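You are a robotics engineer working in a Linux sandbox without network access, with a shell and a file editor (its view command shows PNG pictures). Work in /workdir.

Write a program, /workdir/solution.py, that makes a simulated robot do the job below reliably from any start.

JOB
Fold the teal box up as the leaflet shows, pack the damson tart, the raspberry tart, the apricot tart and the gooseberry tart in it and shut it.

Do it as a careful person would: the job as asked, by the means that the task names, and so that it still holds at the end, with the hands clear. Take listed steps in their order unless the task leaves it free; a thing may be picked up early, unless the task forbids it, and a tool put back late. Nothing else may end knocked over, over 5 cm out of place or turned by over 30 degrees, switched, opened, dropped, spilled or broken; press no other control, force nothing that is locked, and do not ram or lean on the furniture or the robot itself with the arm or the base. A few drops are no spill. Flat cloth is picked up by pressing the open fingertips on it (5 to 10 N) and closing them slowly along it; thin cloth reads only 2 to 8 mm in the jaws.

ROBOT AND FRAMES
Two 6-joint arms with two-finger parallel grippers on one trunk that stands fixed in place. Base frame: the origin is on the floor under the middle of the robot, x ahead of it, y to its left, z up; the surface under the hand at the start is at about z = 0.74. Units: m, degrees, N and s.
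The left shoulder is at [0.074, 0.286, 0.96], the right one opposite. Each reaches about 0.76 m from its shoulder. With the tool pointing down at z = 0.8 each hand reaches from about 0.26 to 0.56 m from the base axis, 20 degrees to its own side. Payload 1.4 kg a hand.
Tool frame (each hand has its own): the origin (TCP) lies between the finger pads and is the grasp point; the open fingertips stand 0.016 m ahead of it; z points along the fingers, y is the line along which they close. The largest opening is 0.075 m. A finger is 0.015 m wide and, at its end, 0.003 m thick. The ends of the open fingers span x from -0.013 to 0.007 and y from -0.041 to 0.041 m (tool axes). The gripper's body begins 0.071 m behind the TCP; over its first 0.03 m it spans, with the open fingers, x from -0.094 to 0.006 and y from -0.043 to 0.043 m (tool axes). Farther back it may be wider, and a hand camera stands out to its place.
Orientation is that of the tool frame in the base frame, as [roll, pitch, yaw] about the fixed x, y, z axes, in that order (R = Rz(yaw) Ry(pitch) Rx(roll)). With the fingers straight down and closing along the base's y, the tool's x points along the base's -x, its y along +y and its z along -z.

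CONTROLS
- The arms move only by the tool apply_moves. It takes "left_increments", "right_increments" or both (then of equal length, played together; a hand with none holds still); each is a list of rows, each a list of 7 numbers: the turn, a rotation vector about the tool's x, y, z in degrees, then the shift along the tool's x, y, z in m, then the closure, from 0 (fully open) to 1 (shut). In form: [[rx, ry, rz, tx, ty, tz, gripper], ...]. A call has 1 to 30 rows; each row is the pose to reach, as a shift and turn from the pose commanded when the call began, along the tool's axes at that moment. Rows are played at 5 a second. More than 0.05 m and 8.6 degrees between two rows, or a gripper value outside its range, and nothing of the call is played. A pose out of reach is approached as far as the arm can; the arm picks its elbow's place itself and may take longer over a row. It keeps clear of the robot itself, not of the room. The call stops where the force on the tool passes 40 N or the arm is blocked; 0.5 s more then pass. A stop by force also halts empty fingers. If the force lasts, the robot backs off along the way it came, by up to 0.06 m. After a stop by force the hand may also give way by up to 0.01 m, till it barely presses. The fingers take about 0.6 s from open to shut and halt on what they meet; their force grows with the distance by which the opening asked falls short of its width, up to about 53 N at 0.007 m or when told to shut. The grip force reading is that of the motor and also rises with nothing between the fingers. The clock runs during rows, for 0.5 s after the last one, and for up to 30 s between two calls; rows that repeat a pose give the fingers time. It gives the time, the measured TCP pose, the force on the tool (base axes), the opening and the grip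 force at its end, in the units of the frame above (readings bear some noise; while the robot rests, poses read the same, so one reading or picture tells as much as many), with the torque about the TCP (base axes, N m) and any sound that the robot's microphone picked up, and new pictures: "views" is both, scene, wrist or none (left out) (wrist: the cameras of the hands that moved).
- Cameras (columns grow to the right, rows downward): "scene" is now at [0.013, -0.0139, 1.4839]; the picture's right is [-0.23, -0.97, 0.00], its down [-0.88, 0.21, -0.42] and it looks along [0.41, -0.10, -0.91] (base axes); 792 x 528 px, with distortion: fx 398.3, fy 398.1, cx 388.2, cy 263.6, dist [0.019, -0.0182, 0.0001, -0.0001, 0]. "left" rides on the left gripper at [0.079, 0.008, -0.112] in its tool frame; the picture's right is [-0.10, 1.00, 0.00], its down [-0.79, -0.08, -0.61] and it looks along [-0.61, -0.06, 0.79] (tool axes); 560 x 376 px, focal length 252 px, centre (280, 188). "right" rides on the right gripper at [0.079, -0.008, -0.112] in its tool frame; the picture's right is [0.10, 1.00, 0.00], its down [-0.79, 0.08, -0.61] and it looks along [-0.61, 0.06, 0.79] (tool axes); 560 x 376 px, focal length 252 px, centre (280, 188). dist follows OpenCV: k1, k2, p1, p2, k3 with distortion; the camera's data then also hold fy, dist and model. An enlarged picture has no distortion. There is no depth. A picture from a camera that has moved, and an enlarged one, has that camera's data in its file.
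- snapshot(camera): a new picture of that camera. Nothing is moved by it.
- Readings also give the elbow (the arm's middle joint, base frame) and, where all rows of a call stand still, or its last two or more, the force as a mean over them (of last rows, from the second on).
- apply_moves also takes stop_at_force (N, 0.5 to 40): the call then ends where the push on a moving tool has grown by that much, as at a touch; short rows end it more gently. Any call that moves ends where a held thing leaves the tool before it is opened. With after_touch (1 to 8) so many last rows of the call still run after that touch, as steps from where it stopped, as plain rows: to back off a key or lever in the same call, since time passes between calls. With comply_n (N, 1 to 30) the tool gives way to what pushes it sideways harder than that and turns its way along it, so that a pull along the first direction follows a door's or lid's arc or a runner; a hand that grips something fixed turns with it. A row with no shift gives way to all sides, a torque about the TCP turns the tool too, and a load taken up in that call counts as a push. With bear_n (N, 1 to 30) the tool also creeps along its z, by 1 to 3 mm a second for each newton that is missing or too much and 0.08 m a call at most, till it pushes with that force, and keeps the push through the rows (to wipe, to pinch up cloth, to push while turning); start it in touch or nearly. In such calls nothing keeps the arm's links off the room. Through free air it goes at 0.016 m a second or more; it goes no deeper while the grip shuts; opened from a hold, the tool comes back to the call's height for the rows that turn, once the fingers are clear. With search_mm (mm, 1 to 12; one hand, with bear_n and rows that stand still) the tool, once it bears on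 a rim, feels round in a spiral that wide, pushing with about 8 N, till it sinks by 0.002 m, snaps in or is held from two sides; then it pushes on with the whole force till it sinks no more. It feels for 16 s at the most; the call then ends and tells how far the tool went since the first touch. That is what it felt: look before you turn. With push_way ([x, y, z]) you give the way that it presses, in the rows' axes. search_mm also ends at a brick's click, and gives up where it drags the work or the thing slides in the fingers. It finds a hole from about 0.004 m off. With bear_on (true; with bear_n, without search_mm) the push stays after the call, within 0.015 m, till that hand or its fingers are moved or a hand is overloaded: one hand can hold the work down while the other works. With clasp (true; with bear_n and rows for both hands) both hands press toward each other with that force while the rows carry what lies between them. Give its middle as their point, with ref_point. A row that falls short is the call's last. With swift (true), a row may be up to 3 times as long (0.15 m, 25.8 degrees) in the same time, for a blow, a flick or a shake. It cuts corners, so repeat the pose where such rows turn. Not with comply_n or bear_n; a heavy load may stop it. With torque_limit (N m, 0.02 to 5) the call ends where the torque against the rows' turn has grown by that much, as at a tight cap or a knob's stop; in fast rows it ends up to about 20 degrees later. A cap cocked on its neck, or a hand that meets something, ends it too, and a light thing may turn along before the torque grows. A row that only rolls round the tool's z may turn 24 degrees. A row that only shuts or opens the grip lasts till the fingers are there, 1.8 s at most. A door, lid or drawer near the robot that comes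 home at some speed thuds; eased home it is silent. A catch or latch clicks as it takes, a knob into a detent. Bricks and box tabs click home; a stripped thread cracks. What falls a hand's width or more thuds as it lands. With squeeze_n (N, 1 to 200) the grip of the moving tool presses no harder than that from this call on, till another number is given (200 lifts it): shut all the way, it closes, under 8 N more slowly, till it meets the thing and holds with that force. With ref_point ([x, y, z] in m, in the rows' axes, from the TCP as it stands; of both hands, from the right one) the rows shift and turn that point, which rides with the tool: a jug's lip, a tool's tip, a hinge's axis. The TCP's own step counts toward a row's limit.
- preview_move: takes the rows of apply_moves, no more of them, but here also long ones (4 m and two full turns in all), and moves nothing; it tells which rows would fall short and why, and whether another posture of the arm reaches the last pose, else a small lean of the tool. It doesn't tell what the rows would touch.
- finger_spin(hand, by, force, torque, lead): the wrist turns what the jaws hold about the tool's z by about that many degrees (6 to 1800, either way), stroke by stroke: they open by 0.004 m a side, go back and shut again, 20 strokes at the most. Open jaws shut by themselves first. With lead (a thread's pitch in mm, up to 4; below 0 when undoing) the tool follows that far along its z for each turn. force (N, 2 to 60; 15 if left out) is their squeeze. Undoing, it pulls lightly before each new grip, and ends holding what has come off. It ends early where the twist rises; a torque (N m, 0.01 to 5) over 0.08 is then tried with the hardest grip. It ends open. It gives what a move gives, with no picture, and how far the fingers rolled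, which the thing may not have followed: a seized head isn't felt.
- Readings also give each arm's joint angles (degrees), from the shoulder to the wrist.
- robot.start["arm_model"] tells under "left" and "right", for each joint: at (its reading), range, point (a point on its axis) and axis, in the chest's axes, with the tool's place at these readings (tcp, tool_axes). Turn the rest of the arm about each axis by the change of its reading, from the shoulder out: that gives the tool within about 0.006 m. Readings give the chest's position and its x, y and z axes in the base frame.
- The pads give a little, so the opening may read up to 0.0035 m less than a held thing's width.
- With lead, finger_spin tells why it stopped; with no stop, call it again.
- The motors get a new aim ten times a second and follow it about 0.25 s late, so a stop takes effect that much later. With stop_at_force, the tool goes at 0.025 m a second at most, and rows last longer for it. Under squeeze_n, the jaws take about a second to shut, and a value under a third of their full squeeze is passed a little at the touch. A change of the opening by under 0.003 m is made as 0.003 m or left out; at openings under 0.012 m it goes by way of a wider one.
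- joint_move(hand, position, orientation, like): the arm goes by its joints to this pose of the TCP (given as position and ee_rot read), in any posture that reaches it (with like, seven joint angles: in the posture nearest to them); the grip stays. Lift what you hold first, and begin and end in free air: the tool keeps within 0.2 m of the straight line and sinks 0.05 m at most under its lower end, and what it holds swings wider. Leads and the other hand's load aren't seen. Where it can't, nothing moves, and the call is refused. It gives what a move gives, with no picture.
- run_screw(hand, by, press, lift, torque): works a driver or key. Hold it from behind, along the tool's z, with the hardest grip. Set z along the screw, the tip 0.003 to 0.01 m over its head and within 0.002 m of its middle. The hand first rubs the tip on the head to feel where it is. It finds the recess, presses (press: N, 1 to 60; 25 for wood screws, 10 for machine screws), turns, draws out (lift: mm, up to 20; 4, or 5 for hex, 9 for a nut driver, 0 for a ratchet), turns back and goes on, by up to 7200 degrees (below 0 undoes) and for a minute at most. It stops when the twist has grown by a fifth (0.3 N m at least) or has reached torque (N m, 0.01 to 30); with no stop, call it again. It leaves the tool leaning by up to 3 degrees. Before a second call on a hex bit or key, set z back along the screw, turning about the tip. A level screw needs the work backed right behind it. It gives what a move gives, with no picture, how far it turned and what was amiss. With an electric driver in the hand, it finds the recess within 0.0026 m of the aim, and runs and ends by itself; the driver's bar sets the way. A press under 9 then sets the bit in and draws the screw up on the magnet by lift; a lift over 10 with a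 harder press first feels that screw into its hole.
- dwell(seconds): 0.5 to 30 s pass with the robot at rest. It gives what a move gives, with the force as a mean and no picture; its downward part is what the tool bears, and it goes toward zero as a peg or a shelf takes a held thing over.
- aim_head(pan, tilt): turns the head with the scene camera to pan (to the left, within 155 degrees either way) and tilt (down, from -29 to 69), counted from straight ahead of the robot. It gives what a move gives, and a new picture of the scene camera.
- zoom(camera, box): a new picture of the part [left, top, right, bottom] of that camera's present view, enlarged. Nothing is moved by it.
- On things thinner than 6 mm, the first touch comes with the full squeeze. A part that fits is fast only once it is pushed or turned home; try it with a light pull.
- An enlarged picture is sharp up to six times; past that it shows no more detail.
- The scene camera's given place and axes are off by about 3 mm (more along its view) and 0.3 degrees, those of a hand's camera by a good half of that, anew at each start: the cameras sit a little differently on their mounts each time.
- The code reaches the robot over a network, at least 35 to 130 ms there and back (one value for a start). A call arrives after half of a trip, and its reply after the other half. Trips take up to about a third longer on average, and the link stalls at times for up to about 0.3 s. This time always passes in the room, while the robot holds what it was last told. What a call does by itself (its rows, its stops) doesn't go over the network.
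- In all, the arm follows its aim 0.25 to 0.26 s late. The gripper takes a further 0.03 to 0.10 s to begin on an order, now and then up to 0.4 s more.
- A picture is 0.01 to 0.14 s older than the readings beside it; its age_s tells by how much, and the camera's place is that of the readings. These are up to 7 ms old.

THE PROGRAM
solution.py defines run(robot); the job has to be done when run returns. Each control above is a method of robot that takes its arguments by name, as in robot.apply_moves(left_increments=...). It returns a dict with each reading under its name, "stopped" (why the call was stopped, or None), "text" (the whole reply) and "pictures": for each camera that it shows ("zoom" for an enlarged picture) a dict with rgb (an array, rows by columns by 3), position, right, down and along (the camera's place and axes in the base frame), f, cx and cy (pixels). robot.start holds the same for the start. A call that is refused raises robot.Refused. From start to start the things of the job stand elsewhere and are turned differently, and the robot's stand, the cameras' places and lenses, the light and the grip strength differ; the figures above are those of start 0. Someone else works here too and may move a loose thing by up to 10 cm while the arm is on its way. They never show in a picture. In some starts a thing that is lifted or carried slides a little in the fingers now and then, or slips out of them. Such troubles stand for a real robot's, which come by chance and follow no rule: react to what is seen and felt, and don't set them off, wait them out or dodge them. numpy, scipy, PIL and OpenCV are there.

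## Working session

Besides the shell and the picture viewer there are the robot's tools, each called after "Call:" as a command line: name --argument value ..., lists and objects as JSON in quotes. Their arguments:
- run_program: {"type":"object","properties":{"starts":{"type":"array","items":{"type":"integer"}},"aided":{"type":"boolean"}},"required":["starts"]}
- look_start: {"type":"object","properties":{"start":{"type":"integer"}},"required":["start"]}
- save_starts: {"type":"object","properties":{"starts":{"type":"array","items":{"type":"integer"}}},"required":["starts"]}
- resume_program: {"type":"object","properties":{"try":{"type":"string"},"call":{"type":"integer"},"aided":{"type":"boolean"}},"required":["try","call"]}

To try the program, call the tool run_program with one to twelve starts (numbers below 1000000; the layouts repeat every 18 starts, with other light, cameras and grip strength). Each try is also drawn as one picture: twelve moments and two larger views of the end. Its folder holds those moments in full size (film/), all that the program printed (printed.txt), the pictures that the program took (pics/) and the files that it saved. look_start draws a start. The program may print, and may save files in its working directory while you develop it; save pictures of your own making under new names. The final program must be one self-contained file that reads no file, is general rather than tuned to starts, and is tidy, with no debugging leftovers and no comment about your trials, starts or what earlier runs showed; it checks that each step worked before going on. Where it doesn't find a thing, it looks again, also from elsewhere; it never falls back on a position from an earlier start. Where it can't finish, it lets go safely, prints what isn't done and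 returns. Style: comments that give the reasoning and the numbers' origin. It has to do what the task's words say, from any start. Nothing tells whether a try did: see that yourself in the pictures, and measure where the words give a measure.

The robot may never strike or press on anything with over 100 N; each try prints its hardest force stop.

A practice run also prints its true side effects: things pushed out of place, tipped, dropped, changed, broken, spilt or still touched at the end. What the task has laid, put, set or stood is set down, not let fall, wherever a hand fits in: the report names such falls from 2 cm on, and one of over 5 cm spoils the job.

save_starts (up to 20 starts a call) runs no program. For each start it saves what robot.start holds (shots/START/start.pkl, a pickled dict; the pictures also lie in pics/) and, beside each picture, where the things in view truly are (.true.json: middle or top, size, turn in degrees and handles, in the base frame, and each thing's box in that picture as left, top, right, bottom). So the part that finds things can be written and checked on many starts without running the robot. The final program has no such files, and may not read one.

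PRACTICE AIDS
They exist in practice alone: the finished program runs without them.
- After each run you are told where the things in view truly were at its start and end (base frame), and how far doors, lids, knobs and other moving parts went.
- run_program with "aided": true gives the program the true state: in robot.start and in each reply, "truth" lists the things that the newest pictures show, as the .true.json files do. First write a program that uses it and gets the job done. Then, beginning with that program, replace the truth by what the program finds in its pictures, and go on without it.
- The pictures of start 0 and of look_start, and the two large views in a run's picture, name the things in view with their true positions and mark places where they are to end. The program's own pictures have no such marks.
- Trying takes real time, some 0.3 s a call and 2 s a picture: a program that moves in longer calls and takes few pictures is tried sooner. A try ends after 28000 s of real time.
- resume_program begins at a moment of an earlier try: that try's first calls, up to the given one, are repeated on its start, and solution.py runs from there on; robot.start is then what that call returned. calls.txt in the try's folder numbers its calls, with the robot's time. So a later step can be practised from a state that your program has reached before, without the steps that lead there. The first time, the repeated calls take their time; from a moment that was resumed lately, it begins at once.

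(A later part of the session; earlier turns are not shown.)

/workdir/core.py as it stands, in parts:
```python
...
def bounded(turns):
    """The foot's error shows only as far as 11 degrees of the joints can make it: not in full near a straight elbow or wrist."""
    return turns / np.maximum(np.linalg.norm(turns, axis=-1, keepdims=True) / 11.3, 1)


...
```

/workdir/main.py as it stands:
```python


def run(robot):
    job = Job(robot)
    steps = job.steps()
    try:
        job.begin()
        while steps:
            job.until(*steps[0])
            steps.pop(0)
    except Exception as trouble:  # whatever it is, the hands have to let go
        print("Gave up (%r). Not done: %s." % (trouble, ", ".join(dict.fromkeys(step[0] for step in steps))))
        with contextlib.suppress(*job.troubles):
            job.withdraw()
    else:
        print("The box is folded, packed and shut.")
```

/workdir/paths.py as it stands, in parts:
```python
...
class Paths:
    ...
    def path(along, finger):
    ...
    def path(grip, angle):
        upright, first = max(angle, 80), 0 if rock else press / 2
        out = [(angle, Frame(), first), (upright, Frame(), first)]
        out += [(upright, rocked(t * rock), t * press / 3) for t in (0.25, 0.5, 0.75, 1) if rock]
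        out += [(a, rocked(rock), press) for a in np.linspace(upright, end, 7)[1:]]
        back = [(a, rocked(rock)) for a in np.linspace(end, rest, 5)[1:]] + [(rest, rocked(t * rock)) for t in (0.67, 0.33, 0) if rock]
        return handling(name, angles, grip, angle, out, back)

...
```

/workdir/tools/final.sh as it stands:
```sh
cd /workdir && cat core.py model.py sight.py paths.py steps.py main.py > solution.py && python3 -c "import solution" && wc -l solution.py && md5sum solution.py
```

```bash
cd /workdir && cat model.py && sed -n 1,400p sight.py
```

```text
# ---------------------------------------------------------------- the box

# The blank's outline, measured in enlarged pictures. Its frame lies on the table under the middle of
# the base: x to the right side, y to the lid. The card is 3 mm thick and folds about its middle.
CARD = 3.0
SIDE_CREASE, SIDE_EDGE = 81.5, 129.4
EAR_CREASE, END_CREASE = 83.2, 86.6
TOP_CREASE, INNER_CREASE, INNER_EDGE = 134.8, 141.4, 186.8
LID_CREASE, FLAP_CREASE, FLAP_EDGE = 135.0, 298.0, 337.0
WING_CREASE, WING_EDGE = 76.8, 117.0
WALL = SIDE_EDGE - SIDE_CREASE
KEPT = 0.58  # a crease that is held for some seconds keeps this share of the farthest that it was bent


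def both_halves(half):
    return half + [(-x, y) for x, y in half[::-1]]


def make_panels():
    """name: (the panel that it hangs on, a point of the crease, its axis, the outline anticlockwise)"""
    panels = {"base": (None, None, None, both_halves([(SIDE_CREASE, -END_CREASE), (SIDE_CREASE, END_CREASE)]))}
    panels["front"] = ("base", (0, -END_CREASE), (-1, 0),
                       both_halves([(83, -TOP_CREASE), (83, -92), (SIDE_CREASE, -END_CREASE)]))
    panels["top"] = ("front", (0, -TOP_CREASE), (-1, 0), both_halves([(79, -INNER_CREASE), (79, -TOP_CREASE)]))
    panels["inner"] = ("top", (0, -INNER_CREASE), (-1, 0), both_halves(
        [(26.5, -INNER_EDGE), (28.5, -189.8), (61, -189.8), (63, -INNER_EDGE), (76, -INNER_EDGE), (79, -INNER_CREASE)]))
    panels["back"] = ("base", (0, END_CREASE), (1, 0), both_halves([(SIDE_CREASE, END_CREASE), (SIDE_CREASE, LID_CREASE)]))
    panels["lid"] = ("back", (0, LID_CREASE), (1, 0), both_halves([(77.7, LID_CREASE), (77.7, FLAP_CREASE)]))
    panels["flap"] = ("lid", (0, FLAP_CREASE), (1, 0), both_halves([(72.1, FLAP_CREASE), (60.6, FLAP_EDGE)]))
    for tag, s in (("R", 1), ("L", -1)):
        def sided(outline):
            return [(s * x, y) for x, y in outline[::s]]

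        panels["side" + tag] = ("base", (s * SIDE_CREASE, 0), (0, -s), sided(
            [(SIDE_CREASE, -EAR_CREASE), (SIDE_EDGE, -EAR_CREASE), (SIDE_EDGE, EAR_CREASE), (SIDE_CREASE, EAR_CREASE)]))
        panels["fear" + tag] = ("side" + tag, (0, -EAR_CREASE), (-1, 0), sided(
            [(84.1, -142.7), (117.5, -142.7), (127.5, -122.7), (127.5, -EAR_CREASE), (84.1, -EAR_CREASE)]))
        panels["bear" + tag] = ("side" + tag, (0, EAR_CREASE), (1, 0), sided(
            [(84.1, EAR_CREASE), (127.5, EAR_CREASE), (127.5, 118.7), (117.5, 138.7), (84.1, 138.7)]))
        panels["wing" + tag] = ("lid", (s * WING_CREASE, 0), (0, -s), sided(
            [(WING_CREASE, 140.4), (85, 142.1), (92.8, 146.8), (101.2, 156.1), (109.5, 168.8), (WING_EDGE, 185),
             (WING_EDGE, 275.4), (WING_CREASE, 290.4)]))
    return panels


PANELS = make_panels()


def panel_frame(name, angles):
    """The way from the flat blank (z = 0 in the card's middle) to the box's frame, for one panel."""
    parent, point, axis, _ = PANELS[name]
    if parent is None:
        return Frame((0, 0, CARD / 2))
    R, crease = turn(vec(*axis, 0) * angles.get(name, 0.0)), vec(*point, 0)
    return panel_frame(parent, angles) * Frame(crease - R @ crease, R)


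def panel_frames(angles):
    return {name: panel_frame(name, angles) for name in PANELS}


def crease_frame(name, along=0.0):
    """A frame on a panel's crease, in the flat blank's axes: x away from the panel, y the crease's axis."""
    _, point, axis, _ = PANELS[name]
    y = vec(*axis, 0)
    return Frame(vec(*point, 0) + along * np.abs(y), np.stack([np.cross(y, EZ), y, EZ], 1))


def reach_of(name):
    """How far a panel's outer edge is from its crease."""
    return -crease_frame(name).local([(x, y, 0) for x, y in PANELS[name][3]])[:, 0].min()


def spread(outline, spacing=7.0):
    """Points along a panel's outline and all over it."""
    corners = np.array(outline, float)
    edges = [a + t * (b - a) for a, b in zip(corners, np.roll(corners, -1, 0))
             for t in np.arange(0, 1, spacing / 1.5 / np.linalg.norm(b - a))]
    low, high = corners.min(0), corners.max(0)
    inside = [(x, y) for x in np.arange(low[0] + 5, high[0], 2 * spacing) for y in np.arange(low[1] + 5, high[1], 2 * spacing)
              if cv2.pointPolygonTest(corners.astype(np.float32), (x, y), False) > 0]
    return np.array([(x, y, 0) for x, y in edges + inside])


SPREAD = {name: spread(panel[3]) for name, panel in PANELS.items()}


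def hangs_on(name, other):
    return name is not None and (name == other or hangs_on(PANELS[name][0], other))


def family(name):
    """A panel and all that hangs on it."""
    return [other for other in PANELS if hangs_on(other, name)]


def card_points(angles, without=()):
    """Points all over the box in its own frame, without some panels."""
    return np.vstack([frame(SPREAD[name]) for name, frame in panel_frames(angles).items() if name not in without])


def rocked(angle, about=END_CREASE):
    """The box's pose, in its own frame, with the front tipped up: about the back wall's crease, or a line beyond."""
    pivot = Frame((0, about, CARD / 2))
    return pivot * Frame(R=turn(-angle * EX)) * pivot.inverse()


TART_WIDTH, TART_HEIGHT, BOARD = 52.0, 18.0, 12.0
TART_SKIN = np.array([(r * cos(a), r * sin(a), z) for r, z in ((26, 18), (26, 8), (13, 18)) for a in range(0, 360, 20)])
# These leave 18 mm between the tarts, and 12 mm to the lid's wings and flap.
SPOTS = [vec(x, y, CARD) for x in (-35, 35) for y in (-35, 35)]


# ---------------------------------------------------------------- pictures

def given_frame(picture):
    R = Rotation.from_matrix(np.stack([picture["right"], picture["down"], picture["along"]], 1)).as_matrix()
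    return Frame(np.asarray(picture["position"]) * 1000, R)


class View:
    """An enlarged picture, which has no distortion, the true place of its camera, and the view that it is a part of."""

    def __init__(self, picture, frame):
        self.whole = None
        self.frame, self.f, self.centre = frame, picture["f"], vec(picture["cx"], picture["cy"]) - 0.5
        self.rgb = cv2.GaussianBlur(picture["rgb"].astype(np.float32), (0, 0), 0.7)
        red, green, blue = self.rgb.transpose(2, 0, 1)
        # The card's faces have 2 to 2.5 times as much green as red, and about as much blue as green.
        # Its cut edges and the wood are more red than green, and the robot is grey.
        self.greener = green - red
        self.teal = np.clip(((green - red) / (green + red + 8) - 0.08) / 0.16, 0, 1)
        self.teal[(blue > 1.25 * green) | (blue < 0.6 * green - 12)] = 0  # a face in the shade takes the wood's cast

    def project(self, points):
        local = self.frame.local(points)
        return local[..., :2] / np.maximum(local[..., 2:], 1) * self.f + self.centre

    def at(self, image, points):
        """An image's values where a grid of points is seen; nan outside the picture."""
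        pixels = self.project(points).astype(np.float32)
        return cv2.remap(image, pixels, None, cv2.INTER_LINEAR, borderValue=(np.nan,) * 4) if pixels.size else pixels[..., 0]

    def steps(self, image, points, normals, reach, fits):
        """How far along each normal, within reach, the image falls most steeply, and whether it does at all.

        fits(inner, outer) tells where the points to both sides of a step look as they should.
        """
        pixel = self.frame.local(points)[:, 2:] / self.f
        count = int(np.clip(np.median(reach / pixel), 1.5, 60) * 2)
        shifts = np.arange(-count - 5, count + 6) / 2 * pixel
        grid = points[:, None] + shifts[..., None] * normals[:, None]
        profile = np.nan_to_num(self.at(image, grid))
        fall = (profile[:, :-2] - profile[:, 2:])[:, 3:-3]
        before, peak, after = fall[:, :-2], fall[:, 1:-1], fall[:, 2:]
        good = fits(grid[:, :-10], grid[:, 10:]) & (peak >= before) & (peak >= after) & (peak > 2)
        rows, best = np.arange(len(points)), np.where(good, -np.abs(shifts[:, 5:-5]), -1e6).argmax(1)
        before, peak, after = before[rows, best], peak[rows, best], after[rows, best]
        fine = np.clip((before - after) / (before - 2 * peak + after - 1e-6) / 4, -0.25, 0.25)
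        return shifts[rows, best + 5] + fine * pixel[:, 0], good[rows, best], pixel[:, 0]


def across_sight(eye, points, tangents):
    normals = np.cross(points - eye, tangents)
    return normals / np.linalg.norm(normals, axis=1, keepdims=True)


def robust_step(slopes, offsets, noise, spread, drift):
    """The change that best explains the offsets, with no heed of outliers, and how sure of it one can be.

    The unknowns were expected within spread of a value from which they have come by drift already.
    """
    change = np.zeros(len(spread))
    for _ in range(6):
        weights = 1 / (noise ** 2 + (offsets - slopes @ change) ** 2)
        certainty = slopes.T @ (slopes * weights[:, None]) + np.diag(spread ** -2.0)
        change = np.linalg.solve(certainty, slopes.T @ (weights * offsets) - drift / spread ** 2)
    return change, certainty


# ---------------------------------------------------------------- the box in a picture

def make_chart():
    """The flat blank at four cells to the mm, each with its panel's number."""
    chart = np.zeros((2200, 1120), np.uint8)
    for number, panel in enumerate(PANELS.values(), 1):
        cv2.fillPoly(chart, [np.int32((np.array(panel[3]) + (140, 200)) * 4)], number)
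    return chart


def make_rims():
    """For each panel, points on the outlines of both its faces, and the outline's direction there."""
    rims = {}
    for name, (_, _, _, outline) in PANELS.items():
        corners, rows = np.array(outline, float), []
        for a, b in zip(corners, np.roll(corners, -1, 0)):
            count = int(np.linalg.norm(b - a) / 5)
            rows += [(*a + (b - a) * (i + 1) / (count + 1), z, *unit(b - a), 0)
                     for i in range(count) for z in (CARD / 2, -CARD / 2)]
        rims[name] = np.hsplit(np.array(rows), 2)
    return rims


CHART, RIMS = make_chart(), make_rims()


def shows_teal(eye, frames, points):
    """Whether the first thing in each line of sight is a face of the card, not a cut edge or the room."""
    nearest, teal = np.full(len(points), np.inf), np.zeros(len(points), bool)
    for number, frame in enumerate(frames.values(), 1):
        origin = frame.local(eye)
        rays = frame.local(points) - origin
        depths = (np.sign(origin[2]) * vec(1, 0, -1)[:, None] * CARD / 2 - origin[2]) / (rays[:, 2] + 1e-9)
        columns, rows = (np.clip((origin[i] + depths * rays[:, i] + (140, 200)[i]) * 4, 0, CHART.shape[1 - i] - 1)
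                         for i in (0, 1))
        cells = CHART[rows.astype(int), columns.astype(int)]
        met = cells == number
        depth = np.where(met, depths, np.inf).min(0)
        first = depth < nearest
        nearest[first], teal[first] = depth[first], cells[0, first] > 0
    return teal


def teal_borders(eye, box, angles, names=PANELS):
    """Where teal should end in a picture: points, normals away from the teal, and the panels that they are on."""
    frames = {name: box * frame for name, frame in panel_frames(angles).items()}
    points = np.vstack([frames[name](RIMS[name][0]) for name in names])
    normals = across_sight(eye, points, np.vstack([RIMS[name][1] @ frames[name].R.T for name in names]))
    owners = np.concatenate([[name] * len(RIMS[name][0]) for name in names])
    # A strip of teal that is narrower than 3.5 mm is lost in the blur.
    probes = points + vec(-3.5, -1.6, -0.5, 0.5, 1.6, 3.5)[:, None, None] * normals
    teal = shows_teal(eye, frames, probes.reshape(-1, 3)).reshape(6, -1)
    border = teal[:3].all(0) & ~teal[3:5].any(0) | teal[3:].all(0) & ~teal[1:3].any(0)
    return points[border], (normals * np.where(teal[2], 1, -1)[:, None])[border], owners[border]


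def border_score(view, box, angles):
    """Of the borders that the box should show: the length of those that are there, and of those that are not."""
    points, normals, _ = teal_borders(view.frame.p, box, angles)
    near, wide = (one.at(one.teal, points[:, None] + vec(-1.5, 1.5)[:, None] * normals[:, None]) for one in (view, view.whole or view))
    teal = np.where(np.isnan(near), wide, near)
    there = np.maximum(teal[:, 0] - teal[:, 1], 0)
    # Points that crowd in the picture share the length.
    marks = np.c_[view.project(points) * view.frame.local(box.p)[2] / view.f, 5 * normals]
    lengths = 16 / cKDTree(marks).query_ball_point(marks, 8, return_length=True)
    return np.nansum([lengths * there, lengths * (1 - there)], 1)


def fit_box(view, box, angles, reaches, spread, loose=(), names=PANELS):
    """Bring the borders of some panels onto those in the picture, looking ever less far for them.

    The box may shift and turn by spread (six values), and the loose panels may turn. Gives the
    box, the angles and the certainty of the six values.
    """
    angles, spread = dict(angles), np.append(spread, [3.0] * len(loose))
    drift, certainty = np.zeros(len(spread)), np.diag(spread ** -2.0)
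    for reach in reaches:
        points, normals, owners = teal_borders(view.frame.p, box, angles, names)
        seen = np.isfinite(view.at(view.teal, points[:, None])[:, 0])
        if seen.sum() < 20:
            break
        offsets, found, pixel = view.steps(
            view.greener, points[seen], normals[seen], reach,
            lambda inner, outer: (view.at(view.teal, inner) > 0.7) & (view.at(view.teal, outer) < 0.5))
        offsets += 0.4 * pixel  # the blur lets the brighter ground eat into the teal
        points, normals, owners = (values[seen][found] for values in (points, normals, owners))
        slopes, frames = [normals, np.radians(np.cross(points - box.p, normals))], panel_frames(angles)
        for name in loose:
            crease = box * frames[name] * crease_frame(name)
            moved = np.isin(owners, family(name))
            slopes.append(np.radians(np.cross(points - crease.p, normals) @ crease.R[:, 1:2]) * moved[:, None])
        change, certainty = robust_step(np.hstack(slopes), offsets[found], np.hypot(pixel[found] / 2, reach / 4), spread, drift)
        box, drift = Frame(box.p + change[:3], turn(change[3:6]) @ box.R), drift + change
        angles.update({name: angles[name] + by for name, by in zip(loose, change[6:])})
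    return box, angles, certainty[:6, :6]


def blobs(mask, least):
    """The outlines, as (column, row), of a mask's patches that have so many cells at least."""
    outlines = cv2.findContours(np.uint8(mask), cv2.RETR_EXTERNAL, cv2.CHAIN_APPROX_NONE)[0]
    return [outline[:, 0] for outline in outlines if cv2.contourArea(outline) >= least]


def grown(mask, cells):
    return cv2.dilate(np.uint8(mask), cv2.getStructuringElement(cv2.MORPH_ELLIPSE, (2 * cells + 1,) * 2)) > 0


class TableMap:
    """A picture of the head's, laid out on the table in cells of 4 mm."""

    CELL, CORNER = 4.0, vec(60, -760)

    def __init__(self, view):
        self.eye = view.frame.p
        rows, columns = np.mgrid[:220, :440]
        self.points = np.dstack([rows * self.CELL + self.CORNER[0], columns * self.CELL + self.CORNER[1], 0 * rows + TABLE])
        self.teal = np.nan_to_num(view.at(view.teal, self.points))
        self.colour = np.log(np.nan_to_num(view.at(view.rgb, self.points)) + 4)

    def cells(self, points):
        """The (column, row) at which the camera sees points."""
        flat = self.eye + (points - self.eye) * (self.eye[2] - TABLE) / (self.eye[2] - points[:, 2:])
        return ((flat[:, :2] - self.CORNER) / self.CELL)[:, ::-1]

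    def cover(self, box, angles):
        cover = np.zeros(self.teal.shape, np.uint8)
        for name, frame in panel_frames(angles).items():
            corners = (box * frame)([(x, y, 0) for x, y in PANELS[name][3]])
            cv2.fillPoly(cover, [np.int32(self.cells(corners) * 16)], 1, shift=4)
        return cover

    def teal_patch(self):
        """The points of the largest patch of teal; the cut edges don't part it."""
        patches = blobs(grown(self.teal > 0.5, 2), 600)
        return self.points[cv2.fillPoly(np.zeros(self.teal.shape, np.uint8), sorted(patches, key=cv2.contourArea)[-1:], 1) > 0]

    def find_box(self, angles, near=None):
        """The place and turn at which the box would cover the most teal and the least else: near a place, or anywhere."""
        image, offset, found = np.pad(self.teal - 0.4, 60), card_points(angles).mean(0) * (1, 1, 0), []
        patch = self.teal_patch()
        if not len(patch):
            return None
        middle = near(offset) if near else patch.mean(0)
        for yaw in near.yaw + np.arange(-42, 43, 3) if near else range(-180, 180, 4):
            box = level(*middle, yaw) * Frame(-offset)
            cover = self.cover(box, angles)
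            left, top, width, height = cv2.boundingRect(cover)
            window = image[top + 25:top + height + 95, left + 25:left + width + 95]
            scores = cv2.matchTemplate(window, np.float32(cover[top:top + height, left:left + width]), cv2.TM_CCORR)
            _, score, _, (column, row) = cv2.minMaxLoc(scores)
            found.append((score, box + vec(row - 35, column - 35, 0) * self.CELL))
        return max(found, key=lambda entry: entry[0])[1]

    def astray(self, box, angles, before):
        """How much teal, in square mm, there is near the box where an earlier map had none. An arm hides teal, but adds none."""
        cover = self.cover(box, angles)
        return ((self.teal > 0.8) & grown(cover, 30) & ~grown(cover | (before.teal > 0.2), 1)).sum() * self.CELL ** 2

    def survey(self, box, angles, extent=None):
        """The table's nearest and farthest corner, unless known, and the outlines of the dark boards and white signs on it."""
        cover, x = self.cover(box, angles) > 0, self.points[..., 0]
        red, green, blue = self.colour.transpose(2, 0, 1)
        beside = grown(cover, 12) & ~grown(cover, 4)
        # Light and colour cast are told by the wood beside the box. The wall beyond arm's reach is much like it.
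        warmth, light = (red - blue) / np.median((red - blue)[beside]), green - np.median(green[beside])
        wood = (warmth > 0.5) & (warmth < 1.7) & (light > -0.55) & (x < 740)
        labels = cv2.connectedComponents(np.uint8(~grown(~(wood | grown(cover, 2)), 2)))[1]
        top = self.points[labels == np.bincount(labels[cover]).argmax()]
        near, far = extent or (np.percentile(top, 0.2, 0) - 8, np.percentile(top, 99.8, 0) + 8)
        free = (self.points[..., 1] > near[1] + 12) & (self.points[..., 1] < far[1] - 12) & ~grown(cover, 3)
        # The robot is grey, and with its arms parked it shows only at the table's near edge.
        dark = free & (x > near[0] + 12) & (light < -0.7) & (warmth > 1)
        white = free & (x > 400) & (x < 860) & (warmth < 0.42) & (light > -0.1)
        boards, signs = ([self.points[tuple(cv2.convexHull(outline)[:, 0].T[::-1])] for outline in blobs(mask, 600)]
                         for mask in (dark, white))
        return [near, far], boards, signs


LEVEL_ONLY = vec(30, 30, 0.01, 0.001, 0.001, 10)


def sight_box(view, box, angles, guesses):
    """(score, box, angles) from a box that is roughly placed, and guesses at the angles of some panels."""
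    unsure = {member for guess in guesses for name in guess for member in family(name)}
    # A bent crease goes on creeping for a while, and the panels push one another.
    loose = [name for name in PANELS if name in unsure or angles[name] > 5]
    box = fit_box(view, box, angles, (10, 6, 4, 2), LEVEL_ONLY, loose, [name for name in PANELS if name not in unsure])[0]

    def worth(fit):
        return border_score(view, *fit) @ (1, -1)

    # A panel looks much alike to either side of the line of sight, so the three best guesses that differ are tried.
    shapes = []
    for shape in sorted(({**angles, **guess} for guess in guesses), key=lambda shape: -worth((box, shape))):
        if all(max(abs(shape[name] - other[name]) for name in PANELS) > 7 for other in shapes):
            shapes.append(shape)
    box, angles = max((fit_box(view, box, shape, (3, 2, 1.5), LEVEL_ONLY, loose)[:2] for shape in [angles] + shapes[:3]), key=worth)
    found, missed = border_score(view, box, angles)
    return found / max(found + missed, 250), box, angles


# The colours of the fillings and the pastry in full light, as red, green and blue.
FILLINGS = {"damson": (30, 5, 7), "raspberry": (150, 8, 6), "apricot": (220, 108, 12), "gooseberry": (120, 124, 16)}
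PASTRY = (195, 140, 65)


def tints(rgb):
    """Colours in units of how much they vary: the ratios of the channels tell more than the brightness."""
    red, green, blue = np.moveaxis(np.log(rgb + 12, dtype=np.float32), -1, 0)
    return np.stack([(red - green) / 0.3, (green - blue) / 0.35, red / 0.5], -1)


def find_tart(view, name, middle, reach, cell, table):
    """Where on the table a tart stands, within reach of a place at that height, and how well it fits, up to one.

    From above it is a rim of pastry round the filling, with a pastry star in the middle, all some 17 mm up.
    """
    count, half = int((reach + 27) / cell), int(27 / cell)
    offsets = np.mgrid[-count:count + 1, -count:count + 1, :1].transpose(1, 2, 3, 0)[:, :, 0] * cell
    seen = tints(np.nan_to_num(view.at(view.rgb, middle + 17 * EZ + offsets)))
    x, y = np.mgrid[-half:half + 1, -half:half + 1] * cell
    radius, quarters = np.hypot(x, y), atan2(y, x) % 360 // 90

    def like(colour):
        """How much each cell looks like a filling, in the light or in the shade, and with the sheen that jam has."""
        looks = tints(np.array([light * vec(*colour) + sheen * vec(1, 0.8, 0.55) for light in (0.6, 1) for sheen in (0, 14, 34)]))
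        return np.exp(-cdist(seen.reshape(-1, 3), looks, "sqeuclidean").min(1) / 2).reshape(seen.shape[:2])

    def means(image, inner, outer):
        """An image's mean in each quarter of a ring about each cell."""
        parts = [np.float32((radius >= inner) & (radius < outer) & (quarters == quarter)) for quarter in range(4)]
        return np.array([cv2.filter2D(np.float32(image), -1, part / part.sum()) for part in parts])

    likeness = {other: like(colour) for other, colour in FILLINGS.items()}
    filling = means(likeness[name] * (likeness[name] >= np.max(list(likeness.values()), 0)), 9, 18)
    # The board and the table have colours like these, but no star or rim stands out on them.
    step = tints(vec(*PASTRY)) - tints(vec(*FILLINGS[name]))
    star, between, rim = (means(seen @ step / (step @ step), *ring) for ring in ((0, 5), (9, 18), (21, 26)))
    contrast = np.tanh(3 * np.maximum([star - between, rim - between], 0)).mean(1).prod(0)
    scores = np.sqrt(np.sqrt(np.abs(filling.min(0) * filling.max(0))) * contrast)
    scores *= ((middle + offsets > table[0] + 25) & (middle + offsets < table[1] - 25))[..., :2].all(2)
    best = np.unravel_index(scores.argmax(), scores.shape)
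    return middle + offsets[best], scores[best]


STAND = 197.0  # the robot's stand hides the table up to here from the head


class Head:
    """The scene camera. It stays as it is aimed, so that its one error can be taken out of all pictures."""

    def __init__(self, rig):
        self.rig, self.error, self.gaze, self.picture = rig, Frame(), None, None

    def aim(self, gaze):
        if gaze != self.gaze:
            self.rig.take(self.rig.robot.aim_head(pan=gaze[0], tilt=gaze[1]))
            self.gaze, self.picture = gaze, self.rig.reply["pictures"]["scene"]

    def view(self, points=None, margin=15):
        """A new picture of some points and so many mm round them, or of all there is."""
        size = vec(*self.picture["rgb"].shape[1::-1])
        low, span = vec(0, 0), size
        if points is not None:
            local = (given_frame(self.picture) * self.error).local(points)
            pixels = local[:, :2] / local[:, 2:] * self.picture["f"] + (self.picture["cx"], self.picture["cy"])
            border = 2 * margin * self.picture["f"] / local[:, 2].min()
            span = size * np.clip(((np.ptp(pixels, axis=0) + border) / size).max(), 1 / 6, 1)
            low = np.clip((pixels.min(0) + pixels.max(0) - span) / 2, 0, size - span)
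        picture = self.rig.zoom("scene", low, low + span)
        view = View(picture, given_frame(picture) * self.error)
        hidden = view.project([(x, y, TABLE) for x, y in ((0, -600), (STAND, -600), (STAND, 600), (0, 600))])
        cv2.fillPoly(view.teal, [np.int32(hidden)], np.nan)
        return view

    def level(self):
        """Take out the camera's error, from the flat blank: it lies level on the table. Gives its place, if it is seen."""
        box = TableMap(self.view()).find_box({})
        if not box:
            return None
        view = self.view(box(card_points({})), 25)
        seen = fit_box(view, box, {}, (16, 12, 8, 5, 3, 2, 2), vec(30, 30, 6, 0.4, 0.4, 10))[0]
        found, missed = border_score(view, seen, {})
        if found <= 2 * missed:
            return None
        sight = seen.p - view.frame.p
        box = level(*(seen.p + sight * (TABLE - seen.p[2]) / sight[2]), seen.yaw)
        self.error = self.error * view.frame.inverse() * box * seen.inverse() * view.frame
        return box


# ---------------------------------------------------------------- the hands' cameras

def make_finger_edges():
    """Points on the edges that the open fingers show the camera, and directions with the finger to their left."""
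    rows = []
    for a, b, count in (((6, 2.1, 12.5), (6, 6.63, -13.11), 14), ((6, 8.2, -16.8), (6, 21.99, -50), 16),
                        ((-32.1, 0, -20), (-8.66, 0, 14), 16), ((6, 0.64, 16), (6, 0.8, 16), 3)):
        for side in (1, -1):
            start, end = ((vec(*corner) + EY * FULL_OPENING / 2) * (1, side, 1) for corner in (a, b))
            rows += [(*point, *unit(start - end) * side) for point in np.linspace(start, end, count)]
    return np.hsplit(np.array(rows), 2)


FINGER_EDGES = make_finger_edges()


def camera_mount(pictures, given):
    """A hand camera's place in the tool's frame, from where it sees the open fingers.

    They are dark and stay in place, so in the mean of some pictures they stand out against whatever was behind.
    """
    view = View({**pictures[0], "rgb": np.mean([picture["rgb"] for picture in pictures], 0)}, given)
    dark, (points, tangents), drift = -view.rgb.mean(2), FINGER_EDGES, np.zeros(3)
    for reach in (6, 4, 2, 1, 1):
        normals = across_sight(view.frame.p, points, tangents)
        offsets, found, pixel = view.steps(dark, points, normals, reach,
                                           lambda inner, outer: view.at(dark, inner) > view.at(dark, outer) + 20)
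        change = robust_step(-normals[found], offsets[found], np.hypot(pixel[found] / 2, reach / 6), np.full(3, 3.0), drift)[0]
        view.frame, drift = view.frame + change, drift + change
    return view.frame


def hand_shadow(view, mount, opening):
    """The pixels of a hand camera's picture that the hand itself may fill."""
    height, width = view.teal.shape
    rows, columns = np.mgrid[2:height:4, 2:width:4]
    rays = np.dstack([(np.dstack([columns, rows]) - view.centre) / view.f, np.ones(rows.shape)]).reshape(-1, 3)
    gap = np.min([hand_gap(mount(rays * depth), opening) for depth in range(60, 165, 4)], 0)
    return cv2.resize(np.float32(gap.reshape(rows.shape)), (width, height)) < 3.5
```

```bash
cd /workdir && python3 - <<'E'
import sys
sys.path.insert(0,'tools'); from sub import sub
sub('core.py','''    """The foot's error shows only as far as 11 degrees of the joints can make it: not in full near a straight elbow or wrist."""''',
'''    """The foot's error shows only as far as 11 degrees of the joints make it: less near a straight elbow or a square wrist."""''')
E
sh tools/final.sh && mkdir -p keep/final3 && cp core.py model.py sight.py paths.py steps.py main.py solution.py keep/final3/ && python3 -m pyflakes solution.py 2>&1 | head; awk '{ if (length($0)>140) c++ } END {print c+0}' solution.py; df -h /workdir | tail -1
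```

```text
2094 solution.py
ca91875745e95421d706de48c521e2a8  solution.py
python3.13: No module named pyflakes
2
/dev/vda        252G  5.4G   76G   7% /
```

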